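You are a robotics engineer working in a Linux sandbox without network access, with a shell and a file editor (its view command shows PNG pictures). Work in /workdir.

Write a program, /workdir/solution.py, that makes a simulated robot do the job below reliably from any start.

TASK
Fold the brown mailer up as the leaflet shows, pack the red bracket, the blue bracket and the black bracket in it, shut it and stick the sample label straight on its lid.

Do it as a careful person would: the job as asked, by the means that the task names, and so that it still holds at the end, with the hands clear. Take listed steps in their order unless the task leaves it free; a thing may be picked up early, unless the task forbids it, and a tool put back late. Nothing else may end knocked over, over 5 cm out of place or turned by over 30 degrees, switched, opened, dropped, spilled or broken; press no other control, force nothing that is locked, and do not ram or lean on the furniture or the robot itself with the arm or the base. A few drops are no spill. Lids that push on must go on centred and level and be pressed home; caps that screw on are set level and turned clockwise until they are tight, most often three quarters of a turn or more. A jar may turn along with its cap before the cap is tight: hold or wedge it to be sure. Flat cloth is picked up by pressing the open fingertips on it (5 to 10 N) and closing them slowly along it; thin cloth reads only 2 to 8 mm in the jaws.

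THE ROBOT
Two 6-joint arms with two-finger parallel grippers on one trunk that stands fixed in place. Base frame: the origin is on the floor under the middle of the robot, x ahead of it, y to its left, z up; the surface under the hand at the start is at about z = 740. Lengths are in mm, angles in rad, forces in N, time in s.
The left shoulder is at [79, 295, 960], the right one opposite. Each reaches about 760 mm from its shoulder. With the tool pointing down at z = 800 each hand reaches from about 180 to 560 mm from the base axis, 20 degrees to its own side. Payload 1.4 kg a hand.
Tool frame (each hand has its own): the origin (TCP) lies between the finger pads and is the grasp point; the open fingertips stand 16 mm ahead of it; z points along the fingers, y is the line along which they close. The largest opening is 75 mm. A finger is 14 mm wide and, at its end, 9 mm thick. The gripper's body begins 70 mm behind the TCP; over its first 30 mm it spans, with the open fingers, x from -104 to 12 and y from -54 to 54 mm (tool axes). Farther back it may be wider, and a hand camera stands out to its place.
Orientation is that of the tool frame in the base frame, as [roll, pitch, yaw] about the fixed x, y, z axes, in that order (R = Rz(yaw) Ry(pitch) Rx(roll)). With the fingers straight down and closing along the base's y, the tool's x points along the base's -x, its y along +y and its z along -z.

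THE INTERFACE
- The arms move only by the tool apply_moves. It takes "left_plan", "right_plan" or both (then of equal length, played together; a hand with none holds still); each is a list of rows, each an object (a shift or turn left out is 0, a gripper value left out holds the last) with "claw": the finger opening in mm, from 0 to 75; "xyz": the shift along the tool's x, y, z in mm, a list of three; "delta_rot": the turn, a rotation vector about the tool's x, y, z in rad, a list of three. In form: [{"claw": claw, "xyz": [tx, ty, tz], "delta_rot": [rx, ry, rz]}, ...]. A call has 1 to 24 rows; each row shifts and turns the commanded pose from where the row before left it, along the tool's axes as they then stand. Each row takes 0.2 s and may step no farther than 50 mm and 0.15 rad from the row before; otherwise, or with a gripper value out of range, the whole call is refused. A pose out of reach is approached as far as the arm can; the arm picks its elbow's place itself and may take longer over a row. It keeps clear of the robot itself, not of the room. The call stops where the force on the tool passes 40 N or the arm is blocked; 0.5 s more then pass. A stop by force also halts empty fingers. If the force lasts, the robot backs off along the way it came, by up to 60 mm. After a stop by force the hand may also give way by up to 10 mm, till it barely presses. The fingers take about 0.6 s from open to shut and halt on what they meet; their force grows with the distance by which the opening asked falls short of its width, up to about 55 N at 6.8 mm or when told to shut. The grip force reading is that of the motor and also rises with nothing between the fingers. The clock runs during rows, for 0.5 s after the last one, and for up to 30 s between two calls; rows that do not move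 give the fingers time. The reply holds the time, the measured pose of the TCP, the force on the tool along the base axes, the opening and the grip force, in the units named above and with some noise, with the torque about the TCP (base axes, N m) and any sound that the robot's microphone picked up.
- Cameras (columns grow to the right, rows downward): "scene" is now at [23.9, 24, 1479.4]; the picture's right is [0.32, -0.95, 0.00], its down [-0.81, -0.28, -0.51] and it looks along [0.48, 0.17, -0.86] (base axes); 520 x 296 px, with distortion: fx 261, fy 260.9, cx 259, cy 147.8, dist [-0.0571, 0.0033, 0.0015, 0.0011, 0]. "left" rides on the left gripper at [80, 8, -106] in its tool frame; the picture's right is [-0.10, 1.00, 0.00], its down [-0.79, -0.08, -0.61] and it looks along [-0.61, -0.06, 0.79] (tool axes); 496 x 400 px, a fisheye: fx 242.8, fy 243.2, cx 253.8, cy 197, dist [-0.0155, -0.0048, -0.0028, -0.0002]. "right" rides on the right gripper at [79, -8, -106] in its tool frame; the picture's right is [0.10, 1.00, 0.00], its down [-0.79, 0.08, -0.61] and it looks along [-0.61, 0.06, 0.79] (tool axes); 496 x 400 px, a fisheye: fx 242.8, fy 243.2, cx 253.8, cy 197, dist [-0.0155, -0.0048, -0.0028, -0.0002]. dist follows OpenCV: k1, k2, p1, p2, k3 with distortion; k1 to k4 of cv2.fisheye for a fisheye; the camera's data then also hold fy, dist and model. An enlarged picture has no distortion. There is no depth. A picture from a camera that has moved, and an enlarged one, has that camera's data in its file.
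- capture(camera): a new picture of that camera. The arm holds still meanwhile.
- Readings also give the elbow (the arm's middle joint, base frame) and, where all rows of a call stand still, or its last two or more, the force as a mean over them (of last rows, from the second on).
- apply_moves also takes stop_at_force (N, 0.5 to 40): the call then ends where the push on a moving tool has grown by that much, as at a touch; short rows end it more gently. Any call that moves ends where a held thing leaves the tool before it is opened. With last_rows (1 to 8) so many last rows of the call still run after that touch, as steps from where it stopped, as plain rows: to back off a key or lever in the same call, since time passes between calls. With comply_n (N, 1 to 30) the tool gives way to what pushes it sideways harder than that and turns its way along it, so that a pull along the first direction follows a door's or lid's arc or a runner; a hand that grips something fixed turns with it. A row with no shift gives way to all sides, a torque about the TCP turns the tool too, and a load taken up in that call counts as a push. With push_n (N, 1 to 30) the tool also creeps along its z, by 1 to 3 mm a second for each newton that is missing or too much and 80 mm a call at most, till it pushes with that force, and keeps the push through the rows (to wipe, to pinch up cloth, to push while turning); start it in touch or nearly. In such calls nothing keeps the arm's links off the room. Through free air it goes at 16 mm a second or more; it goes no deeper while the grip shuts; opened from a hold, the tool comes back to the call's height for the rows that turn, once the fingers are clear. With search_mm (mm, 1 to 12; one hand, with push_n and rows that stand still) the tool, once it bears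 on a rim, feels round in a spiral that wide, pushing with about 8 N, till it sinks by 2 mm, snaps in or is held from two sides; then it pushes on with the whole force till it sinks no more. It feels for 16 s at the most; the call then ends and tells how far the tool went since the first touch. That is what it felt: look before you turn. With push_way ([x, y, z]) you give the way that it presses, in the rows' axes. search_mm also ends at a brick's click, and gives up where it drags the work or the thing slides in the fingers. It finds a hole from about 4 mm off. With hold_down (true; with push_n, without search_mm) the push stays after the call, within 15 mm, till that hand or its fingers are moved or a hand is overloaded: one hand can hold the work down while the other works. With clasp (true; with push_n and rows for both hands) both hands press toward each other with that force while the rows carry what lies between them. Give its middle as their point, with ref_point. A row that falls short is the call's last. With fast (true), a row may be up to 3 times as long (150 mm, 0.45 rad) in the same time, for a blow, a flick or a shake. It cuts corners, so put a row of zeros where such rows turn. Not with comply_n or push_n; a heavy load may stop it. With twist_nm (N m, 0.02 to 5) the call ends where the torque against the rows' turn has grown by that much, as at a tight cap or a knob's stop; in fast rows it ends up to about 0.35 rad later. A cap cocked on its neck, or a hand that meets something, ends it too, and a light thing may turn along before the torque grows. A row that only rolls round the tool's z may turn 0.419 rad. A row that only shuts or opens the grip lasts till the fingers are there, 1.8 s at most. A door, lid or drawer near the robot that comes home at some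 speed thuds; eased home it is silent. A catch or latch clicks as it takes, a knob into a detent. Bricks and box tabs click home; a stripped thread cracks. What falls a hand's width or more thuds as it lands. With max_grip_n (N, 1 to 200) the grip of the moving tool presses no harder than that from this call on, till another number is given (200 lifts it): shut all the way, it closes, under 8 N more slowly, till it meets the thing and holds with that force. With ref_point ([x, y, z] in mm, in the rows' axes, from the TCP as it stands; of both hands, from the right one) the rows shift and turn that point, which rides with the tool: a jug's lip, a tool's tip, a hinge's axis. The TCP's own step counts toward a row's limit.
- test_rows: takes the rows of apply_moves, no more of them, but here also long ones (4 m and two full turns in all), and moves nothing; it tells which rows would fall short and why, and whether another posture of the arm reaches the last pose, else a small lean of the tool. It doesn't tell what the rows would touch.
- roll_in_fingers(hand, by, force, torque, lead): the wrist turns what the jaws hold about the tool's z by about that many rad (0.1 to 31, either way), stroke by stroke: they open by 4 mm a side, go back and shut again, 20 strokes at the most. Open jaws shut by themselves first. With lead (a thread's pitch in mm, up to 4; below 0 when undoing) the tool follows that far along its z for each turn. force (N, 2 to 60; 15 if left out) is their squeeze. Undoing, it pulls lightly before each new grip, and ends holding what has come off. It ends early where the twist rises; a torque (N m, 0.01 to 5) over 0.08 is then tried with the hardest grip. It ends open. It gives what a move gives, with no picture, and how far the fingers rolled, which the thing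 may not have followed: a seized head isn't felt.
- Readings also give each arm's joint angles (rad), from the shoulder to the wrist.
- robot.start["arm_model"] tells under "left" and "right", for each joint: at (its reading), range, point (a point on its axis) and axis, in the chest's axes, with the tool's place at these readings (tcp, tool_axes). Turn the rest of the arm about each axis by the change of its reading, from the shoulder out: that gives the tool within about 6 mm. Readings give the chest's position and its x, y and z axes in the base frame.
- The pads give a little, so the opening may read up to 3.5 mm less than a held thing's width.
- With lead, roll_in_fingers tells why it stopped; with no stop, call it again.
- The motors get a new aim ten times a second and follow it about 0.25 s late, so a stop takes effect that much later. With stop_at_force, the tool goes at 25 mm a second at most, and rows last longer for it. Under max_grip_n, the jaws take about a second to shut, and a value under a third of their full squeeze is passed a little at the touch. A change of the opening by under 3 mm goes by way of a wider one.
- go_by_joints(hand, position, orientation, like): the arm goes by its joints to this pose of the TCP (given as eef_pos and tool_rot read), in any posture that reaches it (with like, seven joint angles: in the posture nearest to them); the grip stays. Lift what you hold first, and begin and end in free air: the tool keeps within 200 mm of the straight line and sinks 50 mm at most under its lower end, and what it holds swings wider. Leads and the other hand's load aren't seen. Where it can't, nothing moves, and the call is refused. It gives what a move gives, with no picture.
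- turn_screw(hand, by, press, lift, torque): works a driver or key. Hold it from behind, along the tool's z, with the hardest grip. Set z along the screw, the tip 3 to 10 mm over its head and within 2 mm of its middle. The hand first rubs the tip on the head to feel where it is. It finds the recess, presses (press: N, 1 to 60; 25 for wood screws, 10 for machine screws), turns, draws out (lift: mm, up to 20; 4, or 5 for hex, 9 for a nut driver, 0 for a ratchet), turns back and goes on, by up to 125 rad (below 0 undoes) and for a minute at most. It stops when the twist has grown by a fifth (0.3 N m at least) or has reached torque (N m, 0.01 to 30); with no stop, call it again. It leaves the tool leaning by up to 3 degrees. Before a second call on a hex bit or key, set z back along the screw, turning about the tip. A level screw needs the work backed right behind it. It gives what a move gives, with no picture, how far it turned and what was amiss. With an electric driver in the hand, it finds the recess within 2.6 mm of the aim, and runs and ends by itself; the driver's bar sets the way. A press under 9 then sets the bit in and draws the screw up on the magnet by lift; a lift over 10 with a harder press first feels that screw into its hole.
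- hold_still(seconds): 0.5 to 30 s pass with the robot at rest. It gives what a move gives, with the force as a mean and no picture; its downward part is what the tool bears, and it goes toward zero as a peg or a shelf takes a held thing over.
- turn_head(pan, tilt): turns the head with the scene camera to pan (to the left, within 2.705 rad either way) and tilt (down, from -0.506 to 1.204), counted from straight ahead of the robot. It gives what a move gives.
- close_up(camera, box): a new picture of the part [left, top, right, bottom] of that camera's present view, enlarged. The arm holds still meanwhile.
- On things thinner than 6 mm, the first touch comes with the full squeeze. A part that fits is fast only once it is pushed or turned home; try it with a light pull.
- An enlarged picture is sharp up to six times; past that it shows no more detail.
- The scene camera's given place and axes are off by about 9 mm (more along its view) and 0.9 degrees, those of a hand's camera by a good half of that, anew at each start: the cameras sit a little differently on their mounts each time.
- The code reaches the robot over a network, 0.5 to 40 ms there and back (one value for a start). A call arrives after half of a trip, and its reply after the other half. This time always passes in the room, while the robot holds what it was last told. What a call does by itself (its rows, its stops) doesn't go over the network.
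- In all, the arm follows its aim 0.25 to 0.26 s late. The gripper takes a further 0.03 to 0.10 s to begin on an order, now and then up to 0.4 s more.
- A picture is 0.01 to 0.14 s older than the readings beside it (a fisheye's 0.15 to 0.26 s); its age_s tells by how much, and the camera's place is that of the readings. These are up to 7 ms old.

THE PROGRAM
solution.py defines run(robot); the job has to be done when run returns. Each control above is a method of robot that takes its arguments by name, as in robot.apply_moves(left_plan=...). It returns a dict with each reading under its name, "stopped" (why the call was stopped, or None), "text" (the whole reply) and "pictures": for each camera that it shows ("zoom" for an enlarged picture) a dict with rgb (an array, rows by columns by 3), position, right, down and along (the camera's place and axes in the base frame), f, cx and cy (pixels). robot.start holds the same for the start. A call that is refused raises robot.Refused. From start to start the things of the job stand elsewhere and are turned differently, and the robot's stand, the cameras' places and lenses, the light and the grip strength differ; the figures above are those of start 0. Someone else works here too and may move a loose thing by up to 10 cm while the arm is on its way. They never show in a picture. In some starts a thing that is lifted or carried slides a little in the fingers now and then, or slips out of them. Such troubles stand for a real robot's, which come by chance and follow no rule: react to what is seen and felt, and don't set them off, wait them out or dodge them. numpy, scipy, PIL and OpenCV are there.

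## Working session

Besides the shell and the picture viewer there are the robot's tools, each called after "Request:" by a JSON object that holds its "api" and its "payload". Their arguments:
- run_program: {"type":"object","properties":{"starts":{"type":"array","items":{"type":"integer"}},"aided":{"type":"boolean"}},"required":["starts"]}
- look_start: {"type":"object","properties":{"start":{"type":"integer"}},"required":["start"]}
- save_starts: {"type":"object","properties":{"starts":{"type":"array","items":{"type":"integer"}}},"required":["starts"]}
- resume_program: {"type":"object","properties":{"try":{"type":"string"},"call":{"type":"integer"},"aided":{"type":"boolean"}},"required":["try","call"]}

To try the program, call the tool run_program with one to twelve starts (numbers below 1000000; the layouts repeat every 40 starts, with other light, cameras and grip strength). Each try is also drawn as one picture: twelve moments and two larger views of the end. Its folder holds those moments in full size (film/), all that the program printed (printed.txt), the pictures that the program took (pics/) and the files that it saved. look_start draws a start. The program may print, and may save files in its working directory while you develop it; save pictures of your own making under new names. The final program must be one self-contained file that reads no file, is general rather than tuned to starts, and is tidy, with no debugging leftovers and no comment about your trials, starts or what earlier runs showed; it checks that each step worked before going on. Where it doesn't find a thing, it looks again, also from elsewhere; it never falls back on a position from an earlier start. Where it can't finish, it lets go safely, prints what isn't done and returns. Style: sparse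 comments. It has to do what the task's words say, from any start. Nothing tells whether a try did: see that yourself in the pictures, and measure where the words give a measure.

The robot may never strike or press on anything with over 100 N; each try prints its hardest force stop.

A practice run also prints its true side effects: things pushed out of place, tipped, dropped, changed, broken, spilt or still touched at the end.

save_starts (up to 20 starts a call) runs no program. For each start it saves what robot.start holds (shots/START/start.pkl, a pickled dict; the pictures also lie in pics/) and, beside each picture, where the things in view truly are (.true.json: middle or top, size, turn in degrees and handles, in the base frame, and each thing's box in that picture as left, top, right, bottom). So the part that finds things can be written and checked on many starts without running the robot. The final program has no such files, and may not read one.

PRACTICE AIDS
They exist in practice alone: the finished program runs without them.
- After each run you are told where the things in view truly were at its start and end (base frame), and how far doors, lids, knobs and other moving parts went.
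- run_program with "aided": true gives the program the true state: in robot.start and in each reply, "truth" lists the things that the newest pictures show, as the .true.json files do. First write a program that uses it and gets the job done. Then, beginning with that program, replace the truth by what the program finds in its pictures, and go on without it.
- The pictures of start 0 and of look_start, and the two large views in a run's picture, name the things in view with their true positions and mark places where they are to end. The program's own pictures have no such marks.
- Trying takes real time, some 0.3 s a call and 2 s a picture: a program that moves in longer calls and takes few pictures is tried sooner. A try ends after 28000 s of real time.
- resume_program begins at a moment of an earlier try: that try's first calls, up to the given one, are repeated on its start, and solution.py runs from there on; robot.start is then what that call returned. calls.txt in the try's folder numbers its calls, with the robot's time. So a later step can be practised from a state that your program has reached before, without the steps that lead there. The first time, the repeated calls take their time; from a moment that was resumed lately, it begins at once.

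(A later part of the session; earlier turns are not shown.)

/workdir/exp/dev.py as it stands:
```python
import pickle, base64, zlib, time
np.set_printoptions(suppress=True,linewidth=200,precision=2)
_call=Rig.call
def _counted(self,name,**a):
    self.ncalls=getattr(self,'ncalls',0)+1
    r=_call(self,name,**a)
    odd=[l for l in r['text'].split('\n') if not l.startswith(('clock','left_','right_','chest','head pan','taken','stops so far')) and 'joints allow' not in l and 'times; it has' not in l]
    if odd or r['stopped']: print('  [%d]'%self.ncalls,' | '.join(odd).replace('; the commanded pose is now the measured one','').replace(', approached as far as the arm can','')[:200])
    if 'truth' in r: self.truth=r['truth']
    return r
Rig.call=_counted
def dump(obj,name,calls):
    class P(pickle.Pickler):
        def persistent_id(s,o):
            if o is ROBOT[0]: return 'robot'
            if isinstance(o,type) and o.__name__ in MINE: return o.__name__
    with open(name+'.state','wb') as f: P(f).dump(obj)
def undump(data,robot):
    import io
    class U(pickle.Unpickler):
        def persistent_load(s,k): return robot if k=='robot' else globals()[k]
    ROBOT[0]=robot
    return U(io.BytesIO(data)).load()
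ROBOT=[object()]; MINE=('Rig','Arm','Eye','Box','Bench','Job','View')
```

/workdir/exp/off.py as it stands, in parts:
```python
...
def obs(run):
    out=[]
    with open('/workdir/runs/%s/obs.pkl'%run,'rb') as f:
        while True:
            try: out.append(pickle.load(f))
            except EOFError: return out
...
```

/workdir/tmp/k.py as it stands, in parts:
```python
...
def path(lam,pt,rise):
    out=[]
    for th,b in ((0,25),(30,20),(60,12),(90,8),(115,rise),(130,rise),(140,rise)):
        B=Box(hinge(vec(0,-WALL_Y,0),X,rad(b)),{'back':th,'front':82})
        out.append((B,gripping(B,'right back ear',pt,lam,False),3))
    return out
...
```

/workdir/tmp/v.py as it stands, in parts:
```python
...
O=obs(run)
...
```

```bash
cd /workdir; cat src/d_see.py src/h_find.py
```

```text
OUTLINE = both([
    (0, -103.3), (5.5, -104.8), (9.5, -108.8), (11, -114.3), (90.2, -114.3), (90.2, -112.5), (117.5, -110.8),
    (142, -96.8), (142, -64), (138, -60), (142, -58.2), (151.4, -58.2), (151.4, -53.9), (213.8, -50.8),
    (213.8, -41), (216, -39.5), (216, -20), (213.8, -18.5), (213.8, 18.5), (216, 20), (216, 39.5), (213.8, 41),
    (213.8, 50.8), (151.4, 53.9), (151.4, 58.2), (142, 58.2), (138, 60), (142, 64), (142, 96.8), (117.5, 110.8),
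    (90.2, 112.5), (90.2, 114.5), (92.3, 119.2), (102.6, 125.6), (114.7, 138.7), (130.8, 164.3), (130.8, 201.2),
    (82.6, 217.6), (82.6, 224.6), (77.1, 224.6), (77.1, 253), (76.1, 260.7), (72.2, 268.4), (64.7, 274.5),
    (54.5, 277)])


def edge_points(poly, step=5.0, shortest=7.0):
    """Points along a counter-clockwise outline, and the outward normals there."""
    points, normals = [], []
    for a, b in zip(poly, np.roll(poly, -1, 0)):
        length = np.linalg.norm(b - a)
        if length >= shortest:
            t = (b - a) / length
            count = max(1, int(length / step))
            for s in 2 + (length - 4) * (np.arange(count) + 0.5) / count:
                points.append([*(a + t * s), 0])
                normals.append([t[1], -t[0], 0])
    return np.array(points), np.array(normals)


# ---------------------------------------------------------------- seeing

class View:
    """A picture, its camera's believed pose, and how like card or bench each pixel is."""

    def __init__(self, pic, cam, tone):
        self.pic, self.cam = pic, cam
        f = np.log(pic["rgb"].astype(np.float32) + 4)
        self.red = f[..., 0] - f[..., 1] - tone[0]
        self.blue = f[..., 2] - f[..., 1] - tone[1]
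        self.light = pic["rgb"].mean(-1, dtype=np.float32) / tone[2]
        self.card = (self.red - 1.5 * self.blue) / 0.5
        self.green = 1 - (self.red + 0.583 * self.blue) / 0.292
        self.white = (self.light > 1.2) & (self.card < 0.6) & (self.green < 0.6)
        self.bluish = (self.blue > 0.42) & (self.red < 0)
        self.black = (self.light < 0.3) & (self.red < 0.7) & ~self.bluish

    def px(self, points):
        return project(self.pic, self.cam, points)


def bench_tone(pic):
    rgb = cv2.blur(pic["rgb"].astype(np.float32), (3, 3))
    f = np.log(rgb + 4)
    u, v = f[..., 0] - f[..., 1], f[..., 2] - f[..., 1]
    ok = (rgb[..., 1] > 70) & (u < -0.08) & (u > -0.6) & (v < 0) & (v > -0.45) & (u + v < -0.24)
    return np.median(u[ok]), np.median(v[ok]), np.median(rgb[ok].mean(-1))


def plan_grid(z, cell, xs=(100, 900), ys=(-600, 700)):
    gx, gy = np.meshgrid(np.arange(*xs, cell), np.arange(*ys, cell), indexing="ij")
    return np.stack([gx, gy, np.full(gx.shape, z)], -1)


def find_blank(view):
    """Rough pose of the flat blank in a scene view, and how well it fits (0 to 1)."""
    cell, half = 4.0, 62
    grid = plan_grid(TABLE + CARD, cell)
    uv = view.px(grid)
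    light = np.nan_to_num(sample(view.light, uv))
    card = np.nan_to_num(sample(view.card, uv))
    is_card = (card > 0.55) & (card < 1.7) & (light > 0.55)
    is_bench = (np.nan_to_num(sample(view.green, uv)) > 0.55) & (light > 0.5)
    vote = is_card.astype(np.float32) - is_bench
    middle, best = vec(0, 70), (-np.inf,)
    for yaw in rad(np.arange(0, 360, 3)):
        poly = (OUTLINE - middle) @ rot(Z * yaw)[:2, :2].T / cell + half
        inside = cv2.fillPoly(np.zeros((2 * half + 1,) * 2, np.uint8), [np.rint(poly[:, ::-1]).astype(np.int32)], 1)
        ring = cv2.dilate(inside, np.ones((9, 9), np.uint8)) - inside
        kernel = inside.astype(np.float32) - ring
        score = cv2.filter2D(vote, -1, kernel, borderType=cv2.BORDER_CONSTANT) / np.abs(kernel).sum()
        k = np.unravel_index(score.argmax(), score.shape)
        if score[k] > best[0]:
            best = score[k], grid[k], yaw
    score, p, yaw = best
    return flat(p[0], p[1], yaw) @ frame(p=(0, -middle[1], 0)), score


def card_edges(view, uv, normal, reach):
    """How far along each normal the card gives way to the bench, or nan."""
    s = np.arange(-reach - 3, reach + 3.1, 0.5)
    line = uv[:, None] + s[:, None] * normal[:, None]
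    red, card = sample(view.red, line), sample(view.card, line)
    green, light = sample(view.green, line), sample(view.light, line)
    inner, outer = slice(0, -13), slice(13, None)
    middle = (red[:, inner] + red[:, outer]) / 2
    here, ahead = red[:, 6:-7], red[:, 7:-6]
    ok = ((here > middle) & (ahead <= middle) & (card[:, inner] > 0.6) & (green[:, outer] > 0.6)
          & (light[:, inner] > 0.45) & (light[:, outer] > 0.45))
    where = np.where(ok, s[6:-7] + 0.5 * (here - middle) / np.maximum(here - ahead, 1e-6), np.inf)
    found = where[np.arange(len(uv)), np.abs(where).argmin(1)]
    return np.where(np.isfinite(found), found, np.nan)


def image_normals(view, cam, points, tangents, outward):
    uv = project(view.pic, cam, points)
    t = unit(project(view.pic, cam, points + tangents) - uv + 1e-9)
    n = np.c_[t[:, 1], -t[:, 0]]
    return uv, n * np.sign(((project(view.pic, cam, points + outward) - uv) * n).sum(1))[:, None]


def sight_blank(view, blank, reaches=(24, 14, 7, 4, 3)):
    """Matches the flat blank's outline: its points, their outward normals, their pixels and the normals there."""
    points, outward = edge_points(OUTLINE)
    start = inv(blank) @ view.cam
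    facing = ((start[:3, 3] - points) * outward).sum(1) > 0
    points[:, 2] = np.where(facing, MID, CARD)
    x = np.zeros(6)
    for reach in reaches:
        uv, n = image_normals(view, start @ nudge(x), points, np.cross(Z, outward), outward)
        d = card_edges(view, uv, n, reach)
        ok = np.isfinite(d)
        if ok.sum() < 60:
            return None
        seen = uv[ok] + n[ok] * d[ok, None]

        def misfit(x):
            off = ((project(view.pic, start @ nudge(x), points[ok]) - seen) * n[ok]).sum(1)
            return np.r_[off, x[:3] / 40, x[3:] / 0.2]

        fit = least_squares(misfit, x, loss="soft_l1", f_scale=reach / 8, x_scale=[1, 1, 1, .004, .004, .004])
        x = fit.x
    if np.median(np.abs(fit.fun)) > 0.9:
        return None
    return {"points": points[ok], "seen": seen, "normal": n[ok], "cam": start @ nudge(x), "pic": view.pic}


def find_tip(pic, light, guess):
    """The topmost point of the dark finger near a guessed pixel."""
    u0, v0 = int(guess[0]) - 24, int(guess[1]) - 24
    patch = cv2.resize(light[v0:v0 + 64, u0:u0 + 48], None, fx=4, fy=4, interpolation=cv2.INTER_CUBIC)
    level = (np.percentile(patch, 8) + np.median(patch[:64])) / 2
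    _, parts = cv2.connectedComponents((patch < level).astype(np.uint8))
    roots = parts[-1][parts[-1] > 0]
    if not len(roots):
        return None
    v, u = np.nonzero(parts == np.bincount(roots).argmax())
    top = v <= v.min() + 4
    if v.min() == 0 or np.ptp(u[top]) > 28:
        return None
    return vec(u0 + (u[top].mean() + 0.5) / 4 - 0.5, v0 + v.min() / 4 - 0.5)


# ---------------------------------------------------------------- finding the loose things and the clutter

FEEDER_TOP = TABLE + 75
BRACKETS = ("red", "blue", "black")
BRACKET = [cuboid((-12, 12), (-22, 22), (0, 6)), cuboid((-4, 4), (-30, 30), (0, 30)),
           cuboid((-7, 7), (-33, -20), (28, 36)), cuboid((-7, 7), (20, 33), (28, 36))]
FEEDER = (-60, 60), (-18, 102), (-75, 2)


class Plan:
    """A view as it falls on a level plane."""

    def __init__(self, view, z, cell, xs=(150, 900), ys=(-600, 750)):
        self.view, self.z, self.cell = view, z, cell
        self.grid = plan_grid(z, cell, xs, ys)
        self.uv = view.px(self.grid)

    def of(self, mask):
        return np.nan_to_num(sample(mask.astype(np.float32), self.uv)) > 0.5

    def disc(self, size):
        return cv2.getStructuringElement(cv2.MORPH_ELLIPSE, (int(size / self.cell) | 1,) * 2)

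    def blobs(self, mask, close=0, trim=0):
        """The points of each patch of a mask, with gaps closed and thin parts trimmed."""
        mask = cv2.morphologyEx(mask.astype(np.uint8), cv2.MORPH_CLOSE, self.disc(close))
        count, parts = cv2.connectedComponents(cv2.morphologyEx(mask, cv2.MORPH_OPEN, self.disc(trim)))
        return [self.grid[parts == k] for k in range(1, count)]

    def area(self, points):
        return len(points) * self.cell ** 2

    def shadow(self, solids):
        """The cells that convex solids hide from the camera."""
        eye, mask = self.view.cam[:3, 3], np.zeros(self.grid.shape[:2], np.uint8)
        for corners in solids:
            cast = eye + (corners - eye) * ((eye[2] - self.z) / np.maximum(eye[2] - corners[:, 2:], 20))
            cells = (cast - self.grid[0, 0])[:, 1::-1] / self.cell
            cv2.fillConvexPoly(mask, cv2.convexHull(np.rint(cells * 8).astype(np.int32)), 1, shift=3)
        return mask > 0


def around(point, half):
    return [(p - half, p + half) for p in point[:2]]


def find_bench(view):
    """The bench's edges, and what stands along its back and to the right."""
    bench, plan = Bench(), Plan(view, TABLE, 4)
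    green = plan.of((view.green > 0.55) & (view.green < 1.6) & (view.light > 0.55))
    xs, ys = plan.grid[:, 0, 0], plan.grid[0, :, 1]
    bench.front = xs[np.argmax(green[:, np.abs(ys - 150) < 300].mean(1) > 0.3)] + 4
    left = ys[np.flatnonzero(green[(xs > bench.front) & (xs < bench.front + 450)].mean(0) > 0.25)[-1]]
    here, tall = np.eye(4), (600, 1600)
    bench.put("left wall", here, (-500, 1500), (left, 1500), tall)
    bench.put("back wall", here, (bench.front + 640, 1500), (-1500, 1500), tall)
    band = (plan.grid[..., 0] > bench.front + 420) & (plan.grid[..., 0] < bench.front + 620) & (plan.grid[..., 1] < left)
    for k, foot in enumerate(plan.blobs(plan.of(view.white) & band, 130, 30)):
        if plan.area(foot) > 9000:
            x = foot[:, 0].min()
            y = foot[foot[:, 0] < x + 60, 1]
            bench.put("leaflet %d" % k, here, (x - 2, 1500), (y.min() - 10, y.max() + 5), (600, TABLE + 310))
    trays = [b for b in plan.blobs(plan.of(view.bluish), 0, 0) if plan.area(b) > 9000]
    if trays:
        (x0, y0, _), (x1, y1, _) = trays[0].min(0), trays[0].max(0)
        bench.put("tray", here, (x0 - 5, x1), (y0, y1 + 6), (600, TABLE + 42))
        bench.put("fixtures", here, (bench.front, x1 + 60), (-1500, y0 - 15), (600, TABLE + 70))
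    return bench


def find_label(view, z=FEEDER_TOP, near=None):
    """Poses of the label-sized white patches at that height, their y along their length and away from the robot."""
    plan = Plan(view, z, 2.5) if near is None else Plan(view, z, 0.7, *around(near, 130))
    found = []
    for blob in plan.blobs(plan.of(view.white), 14, 22):
        (x, y), sides, angle = cv2.minAreaRect(blob[:, :2].astype(np.float32))
        misfit = np.abs(np.sort(sides) - (60, 80)).max()
        if misfit < 12 and plan.area(blob) > 0.75 * np.prod(sides):
            yaw = wrap(rad(angle + 90 * (sides[0] > sides[1])) + np.pi / 2, np.pi) - np.pi / 2
            found.append((misfit, flat(x, y, yaw, z)))
    return [pose for _, pose in sorted(found, key=lambda f: f[0])]


def on_feeder(view, label):
    """The label's pose with its y toward the feeder, or None if it lies on none."""
    for pose in (label, label @ flat(0, 0, np.pi, 0)):
        top = sample(view.green, view.px(at(pose, cuboid((-42, -21, 0, 21, 42), (56, 70, 84), [0]))))
        light = sample(view.light, view.px(at(pose, cuboid((-42, 0, 42), (56, 84), [0]))))
        if np.nanmedian(top) < 0.5 and np.nanmedian(light) < 0.85:
            return pose
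    return None


def axis_pose(points):
    middle = points.mean(0)
    along = np.linalg.eigh(np.cov(points[:, :2].T))[1][:, 1]
    return flat(*middle[:2], np.arctan2(along[1], along[0]) - np.pi / 2)


def find_bracket(view, colour, hidden, near=None, floor=TABLE):
    """A bracket's pose, or None. What is seen against the hidden solids doesn't count."""
    z = floor + 18
    plan = Plan(view, z, 2) if near is None else Plan(view, z, 1, *around(near, 170))
    mask = {"red": (view.red > 0.9) & (view.blue > -0.25), "blue": view.bluish, "black": view.black}[colour]
    free = ~plan.shadow(hidden)
    ground = ((view.green if floor == TABLE else view.card) > 0.5) & (view.light > 0.3)
    ring = tipped(Z, np.arange(0, 360, 15))[:, 0] * (30, 50, 0)
    blobs = [b for b in plan.blobs(plan.of(mask) & free, 9, 5)
             if 600 < plan.area(b) < 5200 and np.ptp(b, axis=0).max() < 130
             and np.nan_to_num(sample(ground * 1.0, view.px(at(shifted(axis_pose(b), Z * (z - TABLE)), ring)))).mean() > 0.45]
    if not blobs:
        return None
    blob = max(blobs, key=len) if near is None else min(blobs, key=lambda b: np.linalg.norm(b.mean(0) - near) / len(b))
    seen = pose = axis_pose(blob)
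    pose = shifted(pose, Z * (floor - TABLE))
    for _ in range(5):
        drawn = plan.grid[plan.shadow([at(pose, solid) for solid in BRACKET]) & free]
        if len(drawn) < 20:
            return None
        drawn = axis_pose(drawn)
        turn = 0.8 * wrap(yaw_of(seen) - yaw_of(drawn), np.pi)
        pose = shifted(pose @ flat(0, 0, turn, 0), seen[:3, 3] - drawn[:3, 3])
    return pose
```

```bash
cd /workdir; cat exp/off.py; cat lg.sh tr.sh; ls runs | tail -30; du -sh runs; df -h . | tail -1
```

```text
import glob,base64,zlib,types,pickle,time
for _p in sorted(glob.glob('/workdir/src/[a-y]_*.py')): exec(open(_p).read())
np.set_printoptions(suppress=True,linewidth=200,precision=2)
LAY=pickle.load(open('/workdir/tmp/lay.pkl','rb')); EDGE=pickle.load(open('/workdir/tmp/edge.pkl','rb'))
def layout(n,brackets=False):
    rig=Rig(types.SimpleNamespace(start=pickle.load(open('/workdir/shots/%d/start.pkl'%n,'rb'))))
    L,E=LAY[n],EDGE[n]; P=lambda t,z=TABLE: flat(*t['centre'][:2],rad(t['yaw']),z)
    b=Bench(); b.front=E['front']; lab=P(L['sample label'],815)
    b.put('feeder',lab,(-60,60),(-18,102),(-75,2)); b.put('label',lab,(-32,32),(-42,40),(-8,8))
    t=E['tray']; b.put('tray',np.eye(4),t[:2],t[2:],(700,782))
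    b.put('wall',np.eye(4),(0,1200),(t[3]+850,1500),(600,1600)); b.put('leaflet',np.eye(4),(b.front+425,1500),(-900,900),(600,1600))
    B={c:P(L[c+' bracket']) for c in ('red','blue','black')}
    if brackets:
        for c,p in B.items(): b.put(c,p,(-12,12),(-33,33),(0,36))
    return rig,b,Box(P(L['brown mailer'])),B,lab
def pz(T): return '(%3.0f %4.0f %4.0f)'%(*T[:2,3],np.degrees(yaw_of(T)))
exec(open('/workdir/exp/dev.py').read())
def load(p): return undump(open(p,'rb').read(),None)
def sheet(ims,cols,scale=1,name='tmp/m.png'):
    h=max(i.shape[0] for i in ims); w=max(i.shape[1] for i in ims); o=np.zeros((h*-(-len(ims)//cols),w*cols,3),np.uint8)
    for k,i in enumerate(ims): o[k//cols*h:k//cols*h+i.shape[0],k%cols*w:k%cols*w+i.shape[1]]=i
    cv2.imwrite('/workdir/'+name,cv2.resize(o[...,::-1],None,fx=scale,fy=scale,interpolation=cv2.INTER_AREA))
def asview(g,pic,cam='scene'):
    e=g.eyes[cam]; v=View(e.corrected(pic),camera_pose(pic)@nudge(e.error),e.tone); v.raw=pic; v.camera=cam; return v
def why(rig,b,w,steps=None,top=3,mate=None):
    steps=steps or w.steps; arm=rig[w.hand]; out={}
    for poses,claw,cloud,touched,_ in steps:
        q=arm.solve(poses); bl=balls(arm,poses); hp=spread(poses,hand_points(claw))
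        d={'reach':reach(arm,poses),'trunk':(trunk_gap(bl)-RADII).min(1),'own':elbow_room(poses,claw,cloud,touched)}
        for n in b.blocks:
            if n in w.but: continue
            o=Bench(); o.blocks={n:b.blocks[n]}; d[n]=np.minimum(o.distance(hp,4),np.nan_to_num(o.distance(np.nan_to_num(bl[:,LINKS]),RADII[LINKS]+4)))
        if mate is not None: d['mate']=apart(bl,mate)-22
        for k,v in d.items(): out[k]=np.minimum(out.get(k,99),np.nan_to_num(v,nan=-99))
    tot=np.min(list(out.values()),0)
    print('   reachable',(out['reach']>0).sum(),'of',len(tot))
    for k in np.argsort(-tot)[:top]:
        p=steps[min(1,len(steps)-1)][0][k]
        print('   ',k,{n:int(v[k]) for n,v in out.items() if v[k]<10},'z',p[:3,2].round(2),'x',p[:3,0].round(2))
exec(open('/workdir/exp/aid.py').read().split('_look=Watch.look')[0])
def obs(run):
    out=[]
    with open('/workdir/runs/%s/obs.pkl'%run,'rb') as f:
        while True:
            try: out.append(pickle.load(f))
            except EOFError: return out
def mkview(d):
    pic=dict(d['pic'],rgb=cv2.imdecode(np.frombuffer(d['png'],np.uint8),1)[...,::-1].copy()); v=View(pic,d['cam'],d['tone']); v.robot=d['robot']; v.camera=d['camera']; v.truth=d['truth']; return v
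# compact log: bash lg.sh RUN [from-regex]
sed -n "/${2:-.}/,\$p" runs/$1/log.txt | grep -v "held thing left" | sed 's/While trying to/WTT/; s/stopped in row . //; s/the force on the tool passed its limit at 40 N.*/40N/; s/  */ /g' | cut -c1-140 | tr '\n' ';' | sed 's/;\([a-zA-Z]\)/\n\1/g'; echo
awk -v a=$2 -v b=$3 '{n=substr($1,2)+0} n>=a && n<=b' runs/$1/trace.txt | sed 's/\[ */[/g; s/\. */ /g; s/ \]/]/g; s/-0\([] ]\)/0\1/g; s/ d0 t0//; s/  */ /g' | cut -c1-110
117_start2
118_start12
119_start12
120_start2
121_start12
122_start2
123_start12
124_start38
124_start4
124_start6
125_start6
126_start38
126_start4
126_start6
127_start12
127_start16
127_start19
127_start2
127_start38
127_start4
127_start6
127_start9
128_start12
128_start16
128_start19
128_start2
128_start38
128_start4
128_start6
128_start9
2.6G	runs
/dev/vda        252G  4.2G   78G   6% /
```

```bash
cd /workdir; for s in 16 38; do echo == $s; bash lg.sh 128_start$s close_side; done; cat exp/dev.py
```

```text
== 16
close_side #225 333s; place (420 205 -100) 18 ['-69', '18'] 18s; #231 lfe=-10 lbe=-11; #245 front=85; tuck_ear right room 1; #272 front=82 rfe=81; #275 rbe=-13; tuck_ear right room -1; #283 rbe=89; #286 back=79; #296 ro=3; #299 ro=0; #309 ro=3 rt=52; #312 ro=-0; #326 back=84 ro=40 rt=37; #329 ro=35; [393] heard: click, click; #398 (426 206 -101) d7 front=86 ro=90 rt=81 ri=98 rfe=90
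close_side #407 611s; place (420 105 -90) 29 [] 3s; #421 (424 106 -89) d4 ; pin right room 3; #440 lfe=79; #452 lbe=87; #465 lo=3 lt=46 li=3; #485 lo=40 lt=35 li=-1; roll left room 4; #523 (431 106 -91) d5 lo=90 lt=80 li=99 lfe=90; #531 (422 104 -89) d11 
pack #531 846s; place stay 15 ['-13'] 1s; black bracket in right off [ 1. 24.] -0.0; black bracket in right off [ 0. 24.] -0.0; #552 (424 114 -84) d17 
pack #552 881s; no blue bracket in right; blue bracket in scene off [-3. 5.] -10.0
pack #571 910s; red bracket in right off [1. 9.] -0.0; red bracket in right off [1. 9.] -3.0; #591 (419 171 -75) d62 
fold_flaps #591 943s; place (400 -20 -90) 13 ['13', '13'] 5s; #594 rt=85 ri=94; #605 (406 -15 -88) d9 ; #625 rw=31; #641 (404 -19 -88) d4 rw=172; #653 (407 -20 -89) d4 tuck=53; #667 lw=32; #692 (410 -18 -87) d8 lid=25 lw=104 rw=103
shut #692 1170s; #696 lid=21; #703 (408 -19 -85) d6 ; #726 (416 -20 -81) d13 lid=97
stick #726 1235s; #764 (367 -29 -95) d63 tuck=42
end #764 1329s;
== 38
close_side #270 420s; place (420 105 -90) 16 ['16', '-12'] 20s; #276 lbe=-11; #291 (420 109 -90) d4 ; #294 rbe=-11; #309 lfe=85; #321 lbe=89; #324 back=82; #334 lo=3 lt=50 li=3; #351 lo=40 lt=28 li=-2; [429] heard: click, click; #434 (425 121 -93) d14 lo=90 lt=80 li=100 lfe=90 lw=8; #442 lw=-0
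close_side #442 717s; place (420 205 -100) 15 [] 5s; #445 back=87; pin left room -1; tuck_ear right room -4; #474 rfe=77; tuck_ear right room 0; #486 rbe=88; #499 ro=3; #502 ro=0; #512 ro=3
WTT close the sides: the fingers missed the inner wall; withdraw #522; #541 ro=0
close_side #546 908s; place stay 21 [] 0s; pin left room -1; #567 ro=3; #570 ro=0; #580 ro=3
WTT close the sides: the fingers missed the inner wall; withdraw #590; #609 ro=0
close_side #614 1008s; place stay 20 [] 0s; pin left room -3; #635 ro=3
WTT close the sides: the fingers missed the inner wall; withdraw #661; #680 (420 192 -100) d5 ro=0
close_side #685 1107s;
import pickle, base64, zlib, time
np.set_printoptions(suppress=True,linewidth=200,precision=2)
_call=Rig.call
def _counted(self,name,**a):
    self.ncalls=getattr(self,'ncalls',0)+1
    r=_call(self,name,**a)
    odd=[l for l in r['text'].split('\n') if not l.startswith(('clock','left_','right_','chest','head pan','taken','stops so far')) and 'joints allow' not in l and 'times; it has' not in l]
    if odd or r['stopped']: print('  [%d]'%self.ncalls,' | '.join(odd).replace('; the commanded pose is now the measured one','').replace(', approached as far as the arm can','')[:200])
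    if 'truth' in r: self.truth=r['truth']
    return r
Rig.call=_counted
def dump(obj,name,calls):
    class P(pickle.Pickler):
        def persistent_id(s,o):
            if o is ROBOT[0]: return 'robot'
            if isinstance(o,type) and o.__name__ in MINE: return o.__name__
    with open(name+'.state','wb') as f: P(f).dump(obj)
def undump(data,robot):
    import io
    class U(pickle.Unpickler):
        def persistent_load(s,k): return robot if k=='robot' else globals()[k]
    ROBOT[0]=robot
    return U(io.BytesIO(data)).load()
ROBOT=[object()]; MINE=('Rig','Arm','Eye','Box','Bench','Job','View')
```

```bash
cd /workdir; bash tr.sh 128_start38 325 335; echo; bash tr.sh 128_start38 490 513; echo; bash tr.sh 128_start16 286 310; echo;  bash tr.sh 128_start16 692 764
```

```text
#327 m l [-151 -3 54] err [0 0 3] [0 0 0] w0 0/0 g37 F8 
#328 w l [-151 -3 53] err [0 1 2] [0 0 0] w0 0/0 g36 F3 
#329 m l [-225 -2 94] err [-1 2 1] [1 0 0] w0 0/0 g37 F6 

#492 m r [139 -5 51] err [-12 -1 0] [0 2 0] w0 0/0 g39 F3 
#493 w r [139 -5 51] err [-12 -1 0] [0 2 0] w0 0/0 g39 F3 
#494 m r [225 -5 93] err [1 -1 0] [-1 -1 0] w0 0/0 g40 F7 
#505 m r [141 -4 51] err [-10 0 0] [0 2 0] w0 0/0 g40 F12 
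#506 w r [140 -4 51] err [-11 -1 0] [0 2 0] w0 0/0 g40 F3 
#507 m r [224 -6 91] err [0 -2 -2] [-1 -1 0] w0 0/0 g39 F2 

#289 m r [138 -3 55] err [-13 1 4] [1 3 0] w0 1/0 g41 F4 
#290 w r [138 -3 55] err [-13 1 4] [1 3 0] w0 1/0 g41 F3 
#291 m r [224 -3 93] err [0 1 0] [0 0 0] w0 1/0 g40 F4 
#302 m r [143 -5 64] err [-8 -1 13] [1 1 0] w0 1/0 g41 F4 
#303 w r [142 -5 64] err [-9 -2 13] [1 1 0] w0 1/0 g40 F5 
#304 m r [224 -4 92] err [0 0 0] [0 0 0] w0 1/0 g42 F1 

#698 m l [-56 72 15] err [-1 0 3] [0 -1 0] w0 0/0 g41 F12 
#699 m l [-55 61 6] err [0 2 -2] [0 0 0] w0 0/0 g41 F16 
#705 m r [-25 13 195] err [0 1 3] [0 0 0] w41 6/42 g0 F3 
#706 m r [-25 -21 161] err [0 2 3] [0 1 0] w41 2/42 g0 F4 
#707 m r [-25 -30 133] err [0 1 3] [0 1 0] w41 2/42 g0 F3 
#708 m r [-24 -31 116] err [1 1 5] [0 1 0] w41 8/42 g0 F4 
#709 m r [-24 -35 97] err [1 0 4] [0 0 0] w41 7/42 g1 F4 
#710 m r [-23 -35 95] err [2 1 16] [2 0 0] w41 4/42 g0 F8 
#711 m r [-26 -42 89] err [-1 3 15] [2 0 0] w33 1/32 g9 F8 
#712 m r [-26 -41 93] err [-1 8 22] [3 0 0] w25 0/22 g16 F10 
#713 m r [-20 -57 64] err [5 -5 -4] [-1 0 0] w12 3/12 g1 F3 
#714 m r [-16 -51 64] err [9 -21 2] [-3 -3 1] w0 0/0 g41 F17 
#715 w r [-16 -52 63] err [9 -22 1] [-3 -3 1] w0 0/0 g41 F18 
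#716 m r [-22 -35 121] err [3 -5 -1] [-2 0 0] w0 0/0 g41 F2 
#717 m l [-79 85 36] err [1 -2 -5] [-1 0 0] w0 0/0 g41 F2 
#730 m r [174 226 73] err [3 -1 -2] [0 0 1] w29 9/30 g0 F3 
#731 m r [173 228 74] err [1 1 -1] [0 0 0] w29 9/30 g0 F3 
#732 g r [173 228 79] err [2 1 4] [0 -1 -1] w0 3/0 g52 F3 
#733 m r [162 200 144] err [0 1 -1] [0 0 0] w0 3/0 g53 F3 
#735 m r [18 -21 76] err [0 1 8] [1 0 -1] w0 2/0 g52 F5 
#738 m l [18 28 67] err [0 0 6] [0 0 0] w0 0/0 g41 F8 
#739 m r [18 -21 79] err [0 1 5] [1 0 -1] w13 9/14 g0 F1 
#740 m r [19 -65 78] err [1 -3 0] [0 0 0] w14 0/14 g0 F5 
#741 m r [18 -83 109] err [0 -1 1] [0 0 0] w14 0/14 g0 F3 
#744 m l [20 31 85] err [2 3 1] [0 0 0] w0 0/0 g41 F1 
#747 m l [18 8 69] err [0 -2 7] [-1 0 0] w0 0/0 g41 F9 
#748 m l [19 10 84] err [1 0 0] [-1 -1 0] w0 0/0 g41 F1 
#749 m l [18 -8 68] err [0 0 6] [0 0 0] w0 0/0 g41 F10 
#750 m l [19 -7 85] err [1 1 0] [0 0 0] w0 0/0 g40 F2 
#751 m l [17 -27 68] err [-1 -1 6] [0 0 0] w0 0/0 g40 F10 
#752 m l [18 -24 84] err [0 2 0] [0 0 0] w0 0/0 g40 F7 
#753 m l [3 -31 68] err [5 -5 6] [-1 -1 -1] w0 0/0 g40 F10 
#754 m l [5 -28 87] err [7 -2 3] [0 -2 -1] w0 0/0 g40 F8 
#755 m l [31 -31 68] err [-7 -5 6] [-1 1 1] w0 0/0 g41 F11 
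#756 m l [34 -27 82] err [-4 -1 -2] [-1 1 0] w0 0/0 g41 F3 
#757 m l [27 21 42] err [-11 -11 -20] [-3 3 0] w0 0/0 g41 F2 
#758 m l [35 29 80] err [-3 -3 -5] [-1 0 0] w0 0/0 g41 F0 
#759 m l [-8 25 53] err [-6 -7 -9] [-2 1 0] w0 0/0 g40 F5 
#760 m l [-4 29 81] err [-2 -3 -3] [-1 0 0] w0 0/0 g41 F3 
```

```bash
cd /workdir; cat tmp/v.py; ls runs/128_start16/pics | awk -F_ '{print $1}' | uniq | tr '\n' ' ' | tail -c 400
```

```text
exec(open('/workdir/exp/off.py').read())
import sys
run=sys.argv[1]; cols=int(sys.argv[2]); scale=float(sys.argv[3]); ims=[]
O=obs(run)
for a in sys.argv[4:]:
    c,_,cams=a.partition(':')
    o=min(O,key=lambda o:abs(o['call']-int(c)))
    for d in o['views']:
        if not cams or d['camera'][0] in cams:
            im=mkview(d).pic['rgb']; f=min(1,520/im.shape[1],400/im.shape[0]); im=cv2.resize(im,None,fx=f,fy=f,interpolation=cv2.INTER_AREA); cv2.putText(im,str(o['call']),(4,16),0,0.6,(255,0,0),2); ims.append(im)
sheet(ims,cols,scale)
475 483 484 487 488 496 497 499 500 506 507 509 512 513 515 526 527 529 532 533 535 539 541 543 545 547 549 551 553 555 557 559 561 564 566 567 568 575 576 577 578 579 580 582 584 596 597 598 599 600 603 604 616 617 618 619 622 624 637 638 639 641 642 651 652 653 656 657 663 664 673 674 677 678 690 691 702 703 706 707 717 718 721 722 739 740 741 743 747 748 754 755 774 775 776 778 781 816 817 818 
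```

```bash
cd /workdir; OMP_NUM_THREADS=1 python3 tmp/v.py 128_start16 3 1 692 703 726 764
```

```text
(no output)
```

View /workdir/tmp/m.png

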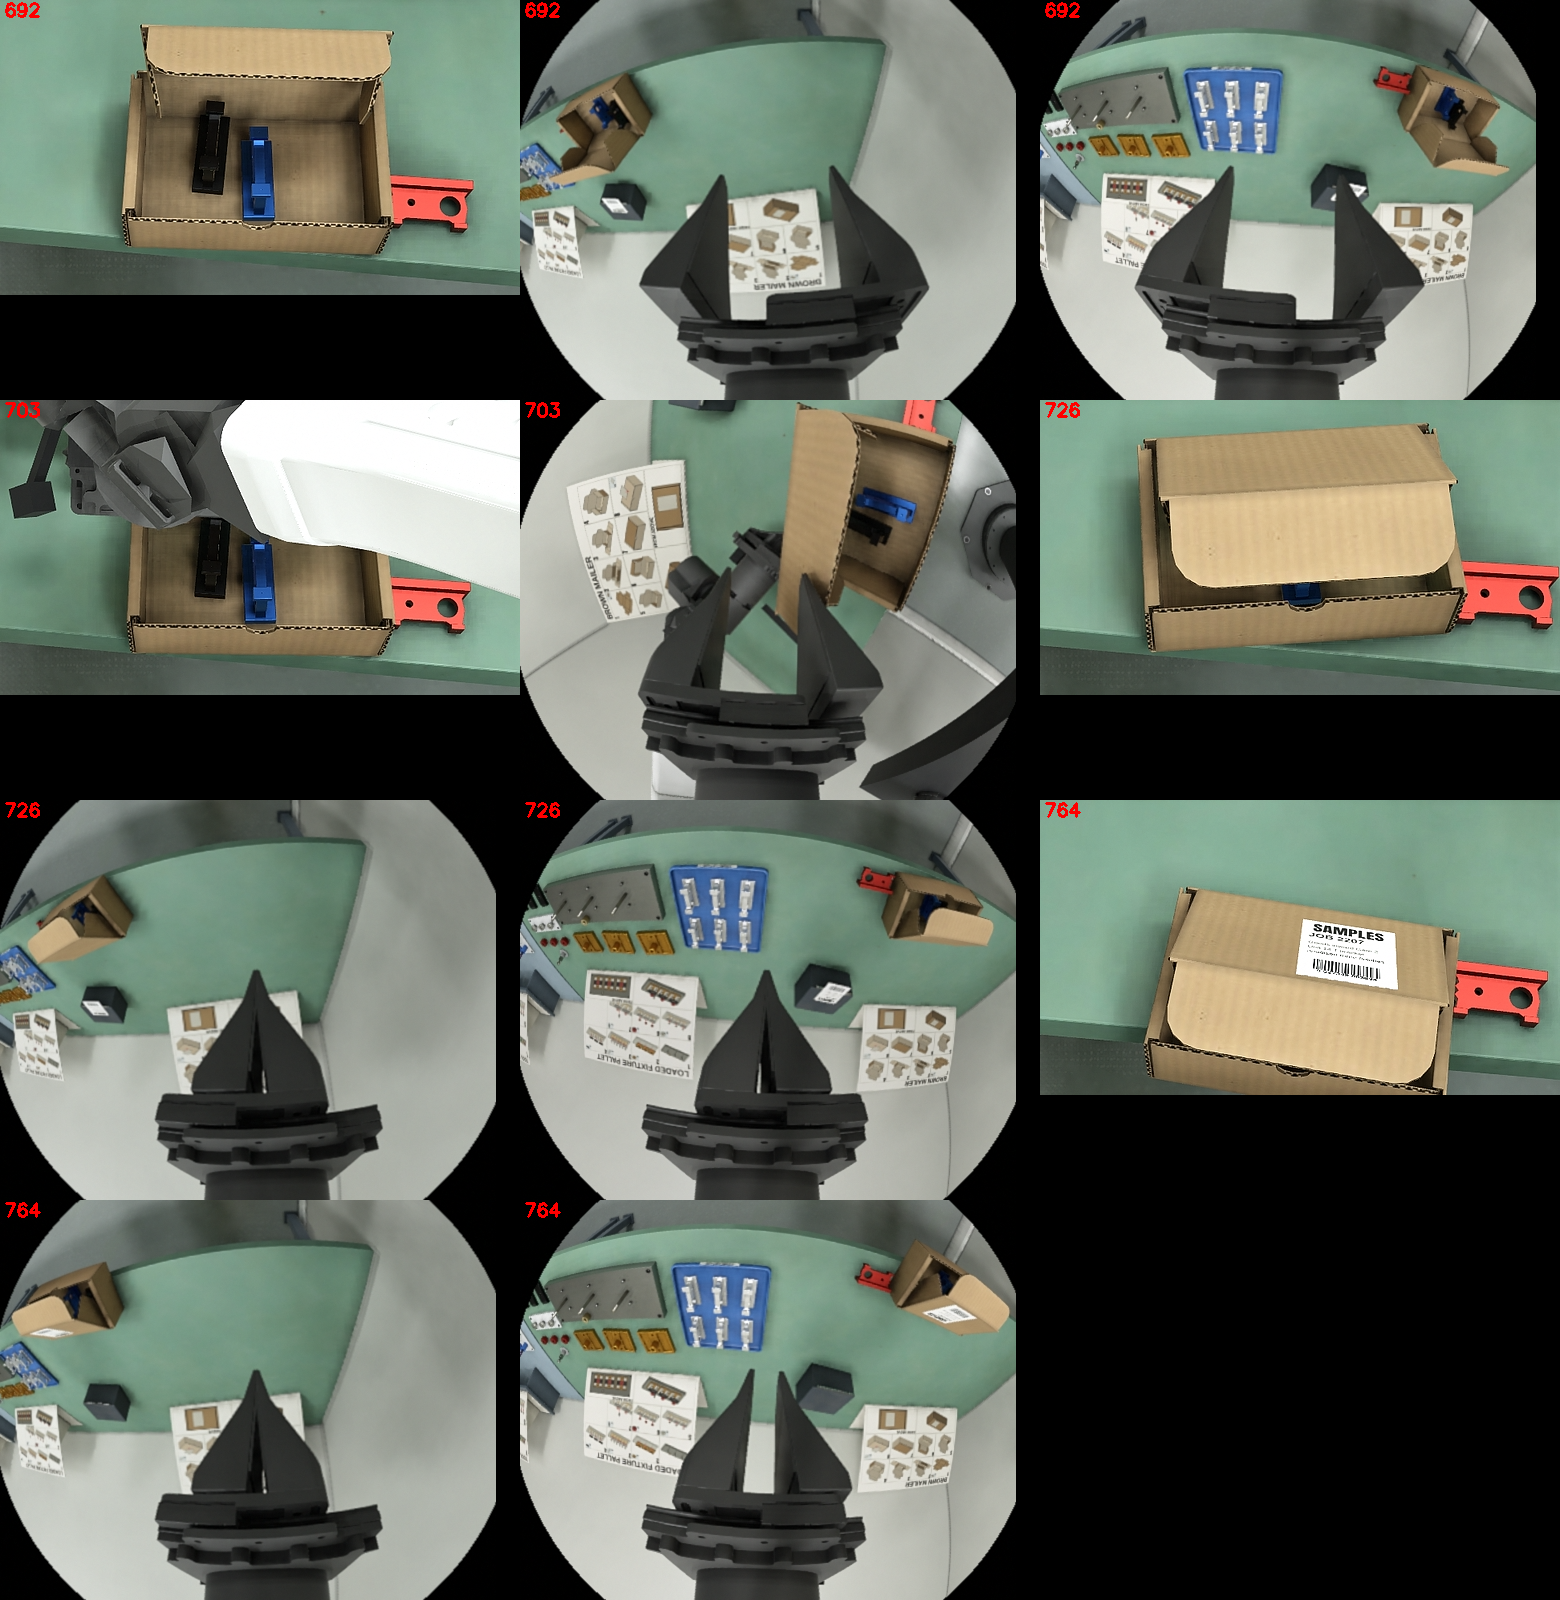

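```bash
cd /workdir; cat > tmp/ls.py <<'E'
exec(open('/workdir/exp/off.py').read())
import sys,os
tot=0
for r in sorted(glob.glob('runs/12[4678]_*')):
    r=os.path.basename(r); O=[o for o in obs(r) if o['kind']=='box']; tot+=len(O)
    print(r,len(O),O[-1]['step'] if O else '')
print(tot)
E
OMP_NUM_THREADS=1 python3 tmp/ls.py; OMP_NUM_THREADS=1 python3 tmp/v.py 128_start16 3 1 283 312 329 641:sr 231:s
```

```text
124_start38 21 set_back
124_start4 62 close_side
124_start6 56 pack
126_start38 37 set_back
126_start4 76 close_side
126_start6 25 set_back
127_start12 69 shut
127_start16 75 shut
127_start19 59 close_side
127_start2 51 close_side
127_start38 61 close_side
127_start4 81 close_side
127_start6 61 close_side
127_start9 74 close_side
128_start12 14 lift_front
128_start16 66 stick
128_start19 51 close_side
128_start2 48 close_side
128_start38 65 close_side
128_start4 63 close_side
128_start6 70 shut
128_start9 75 fold_flaps
1260
```

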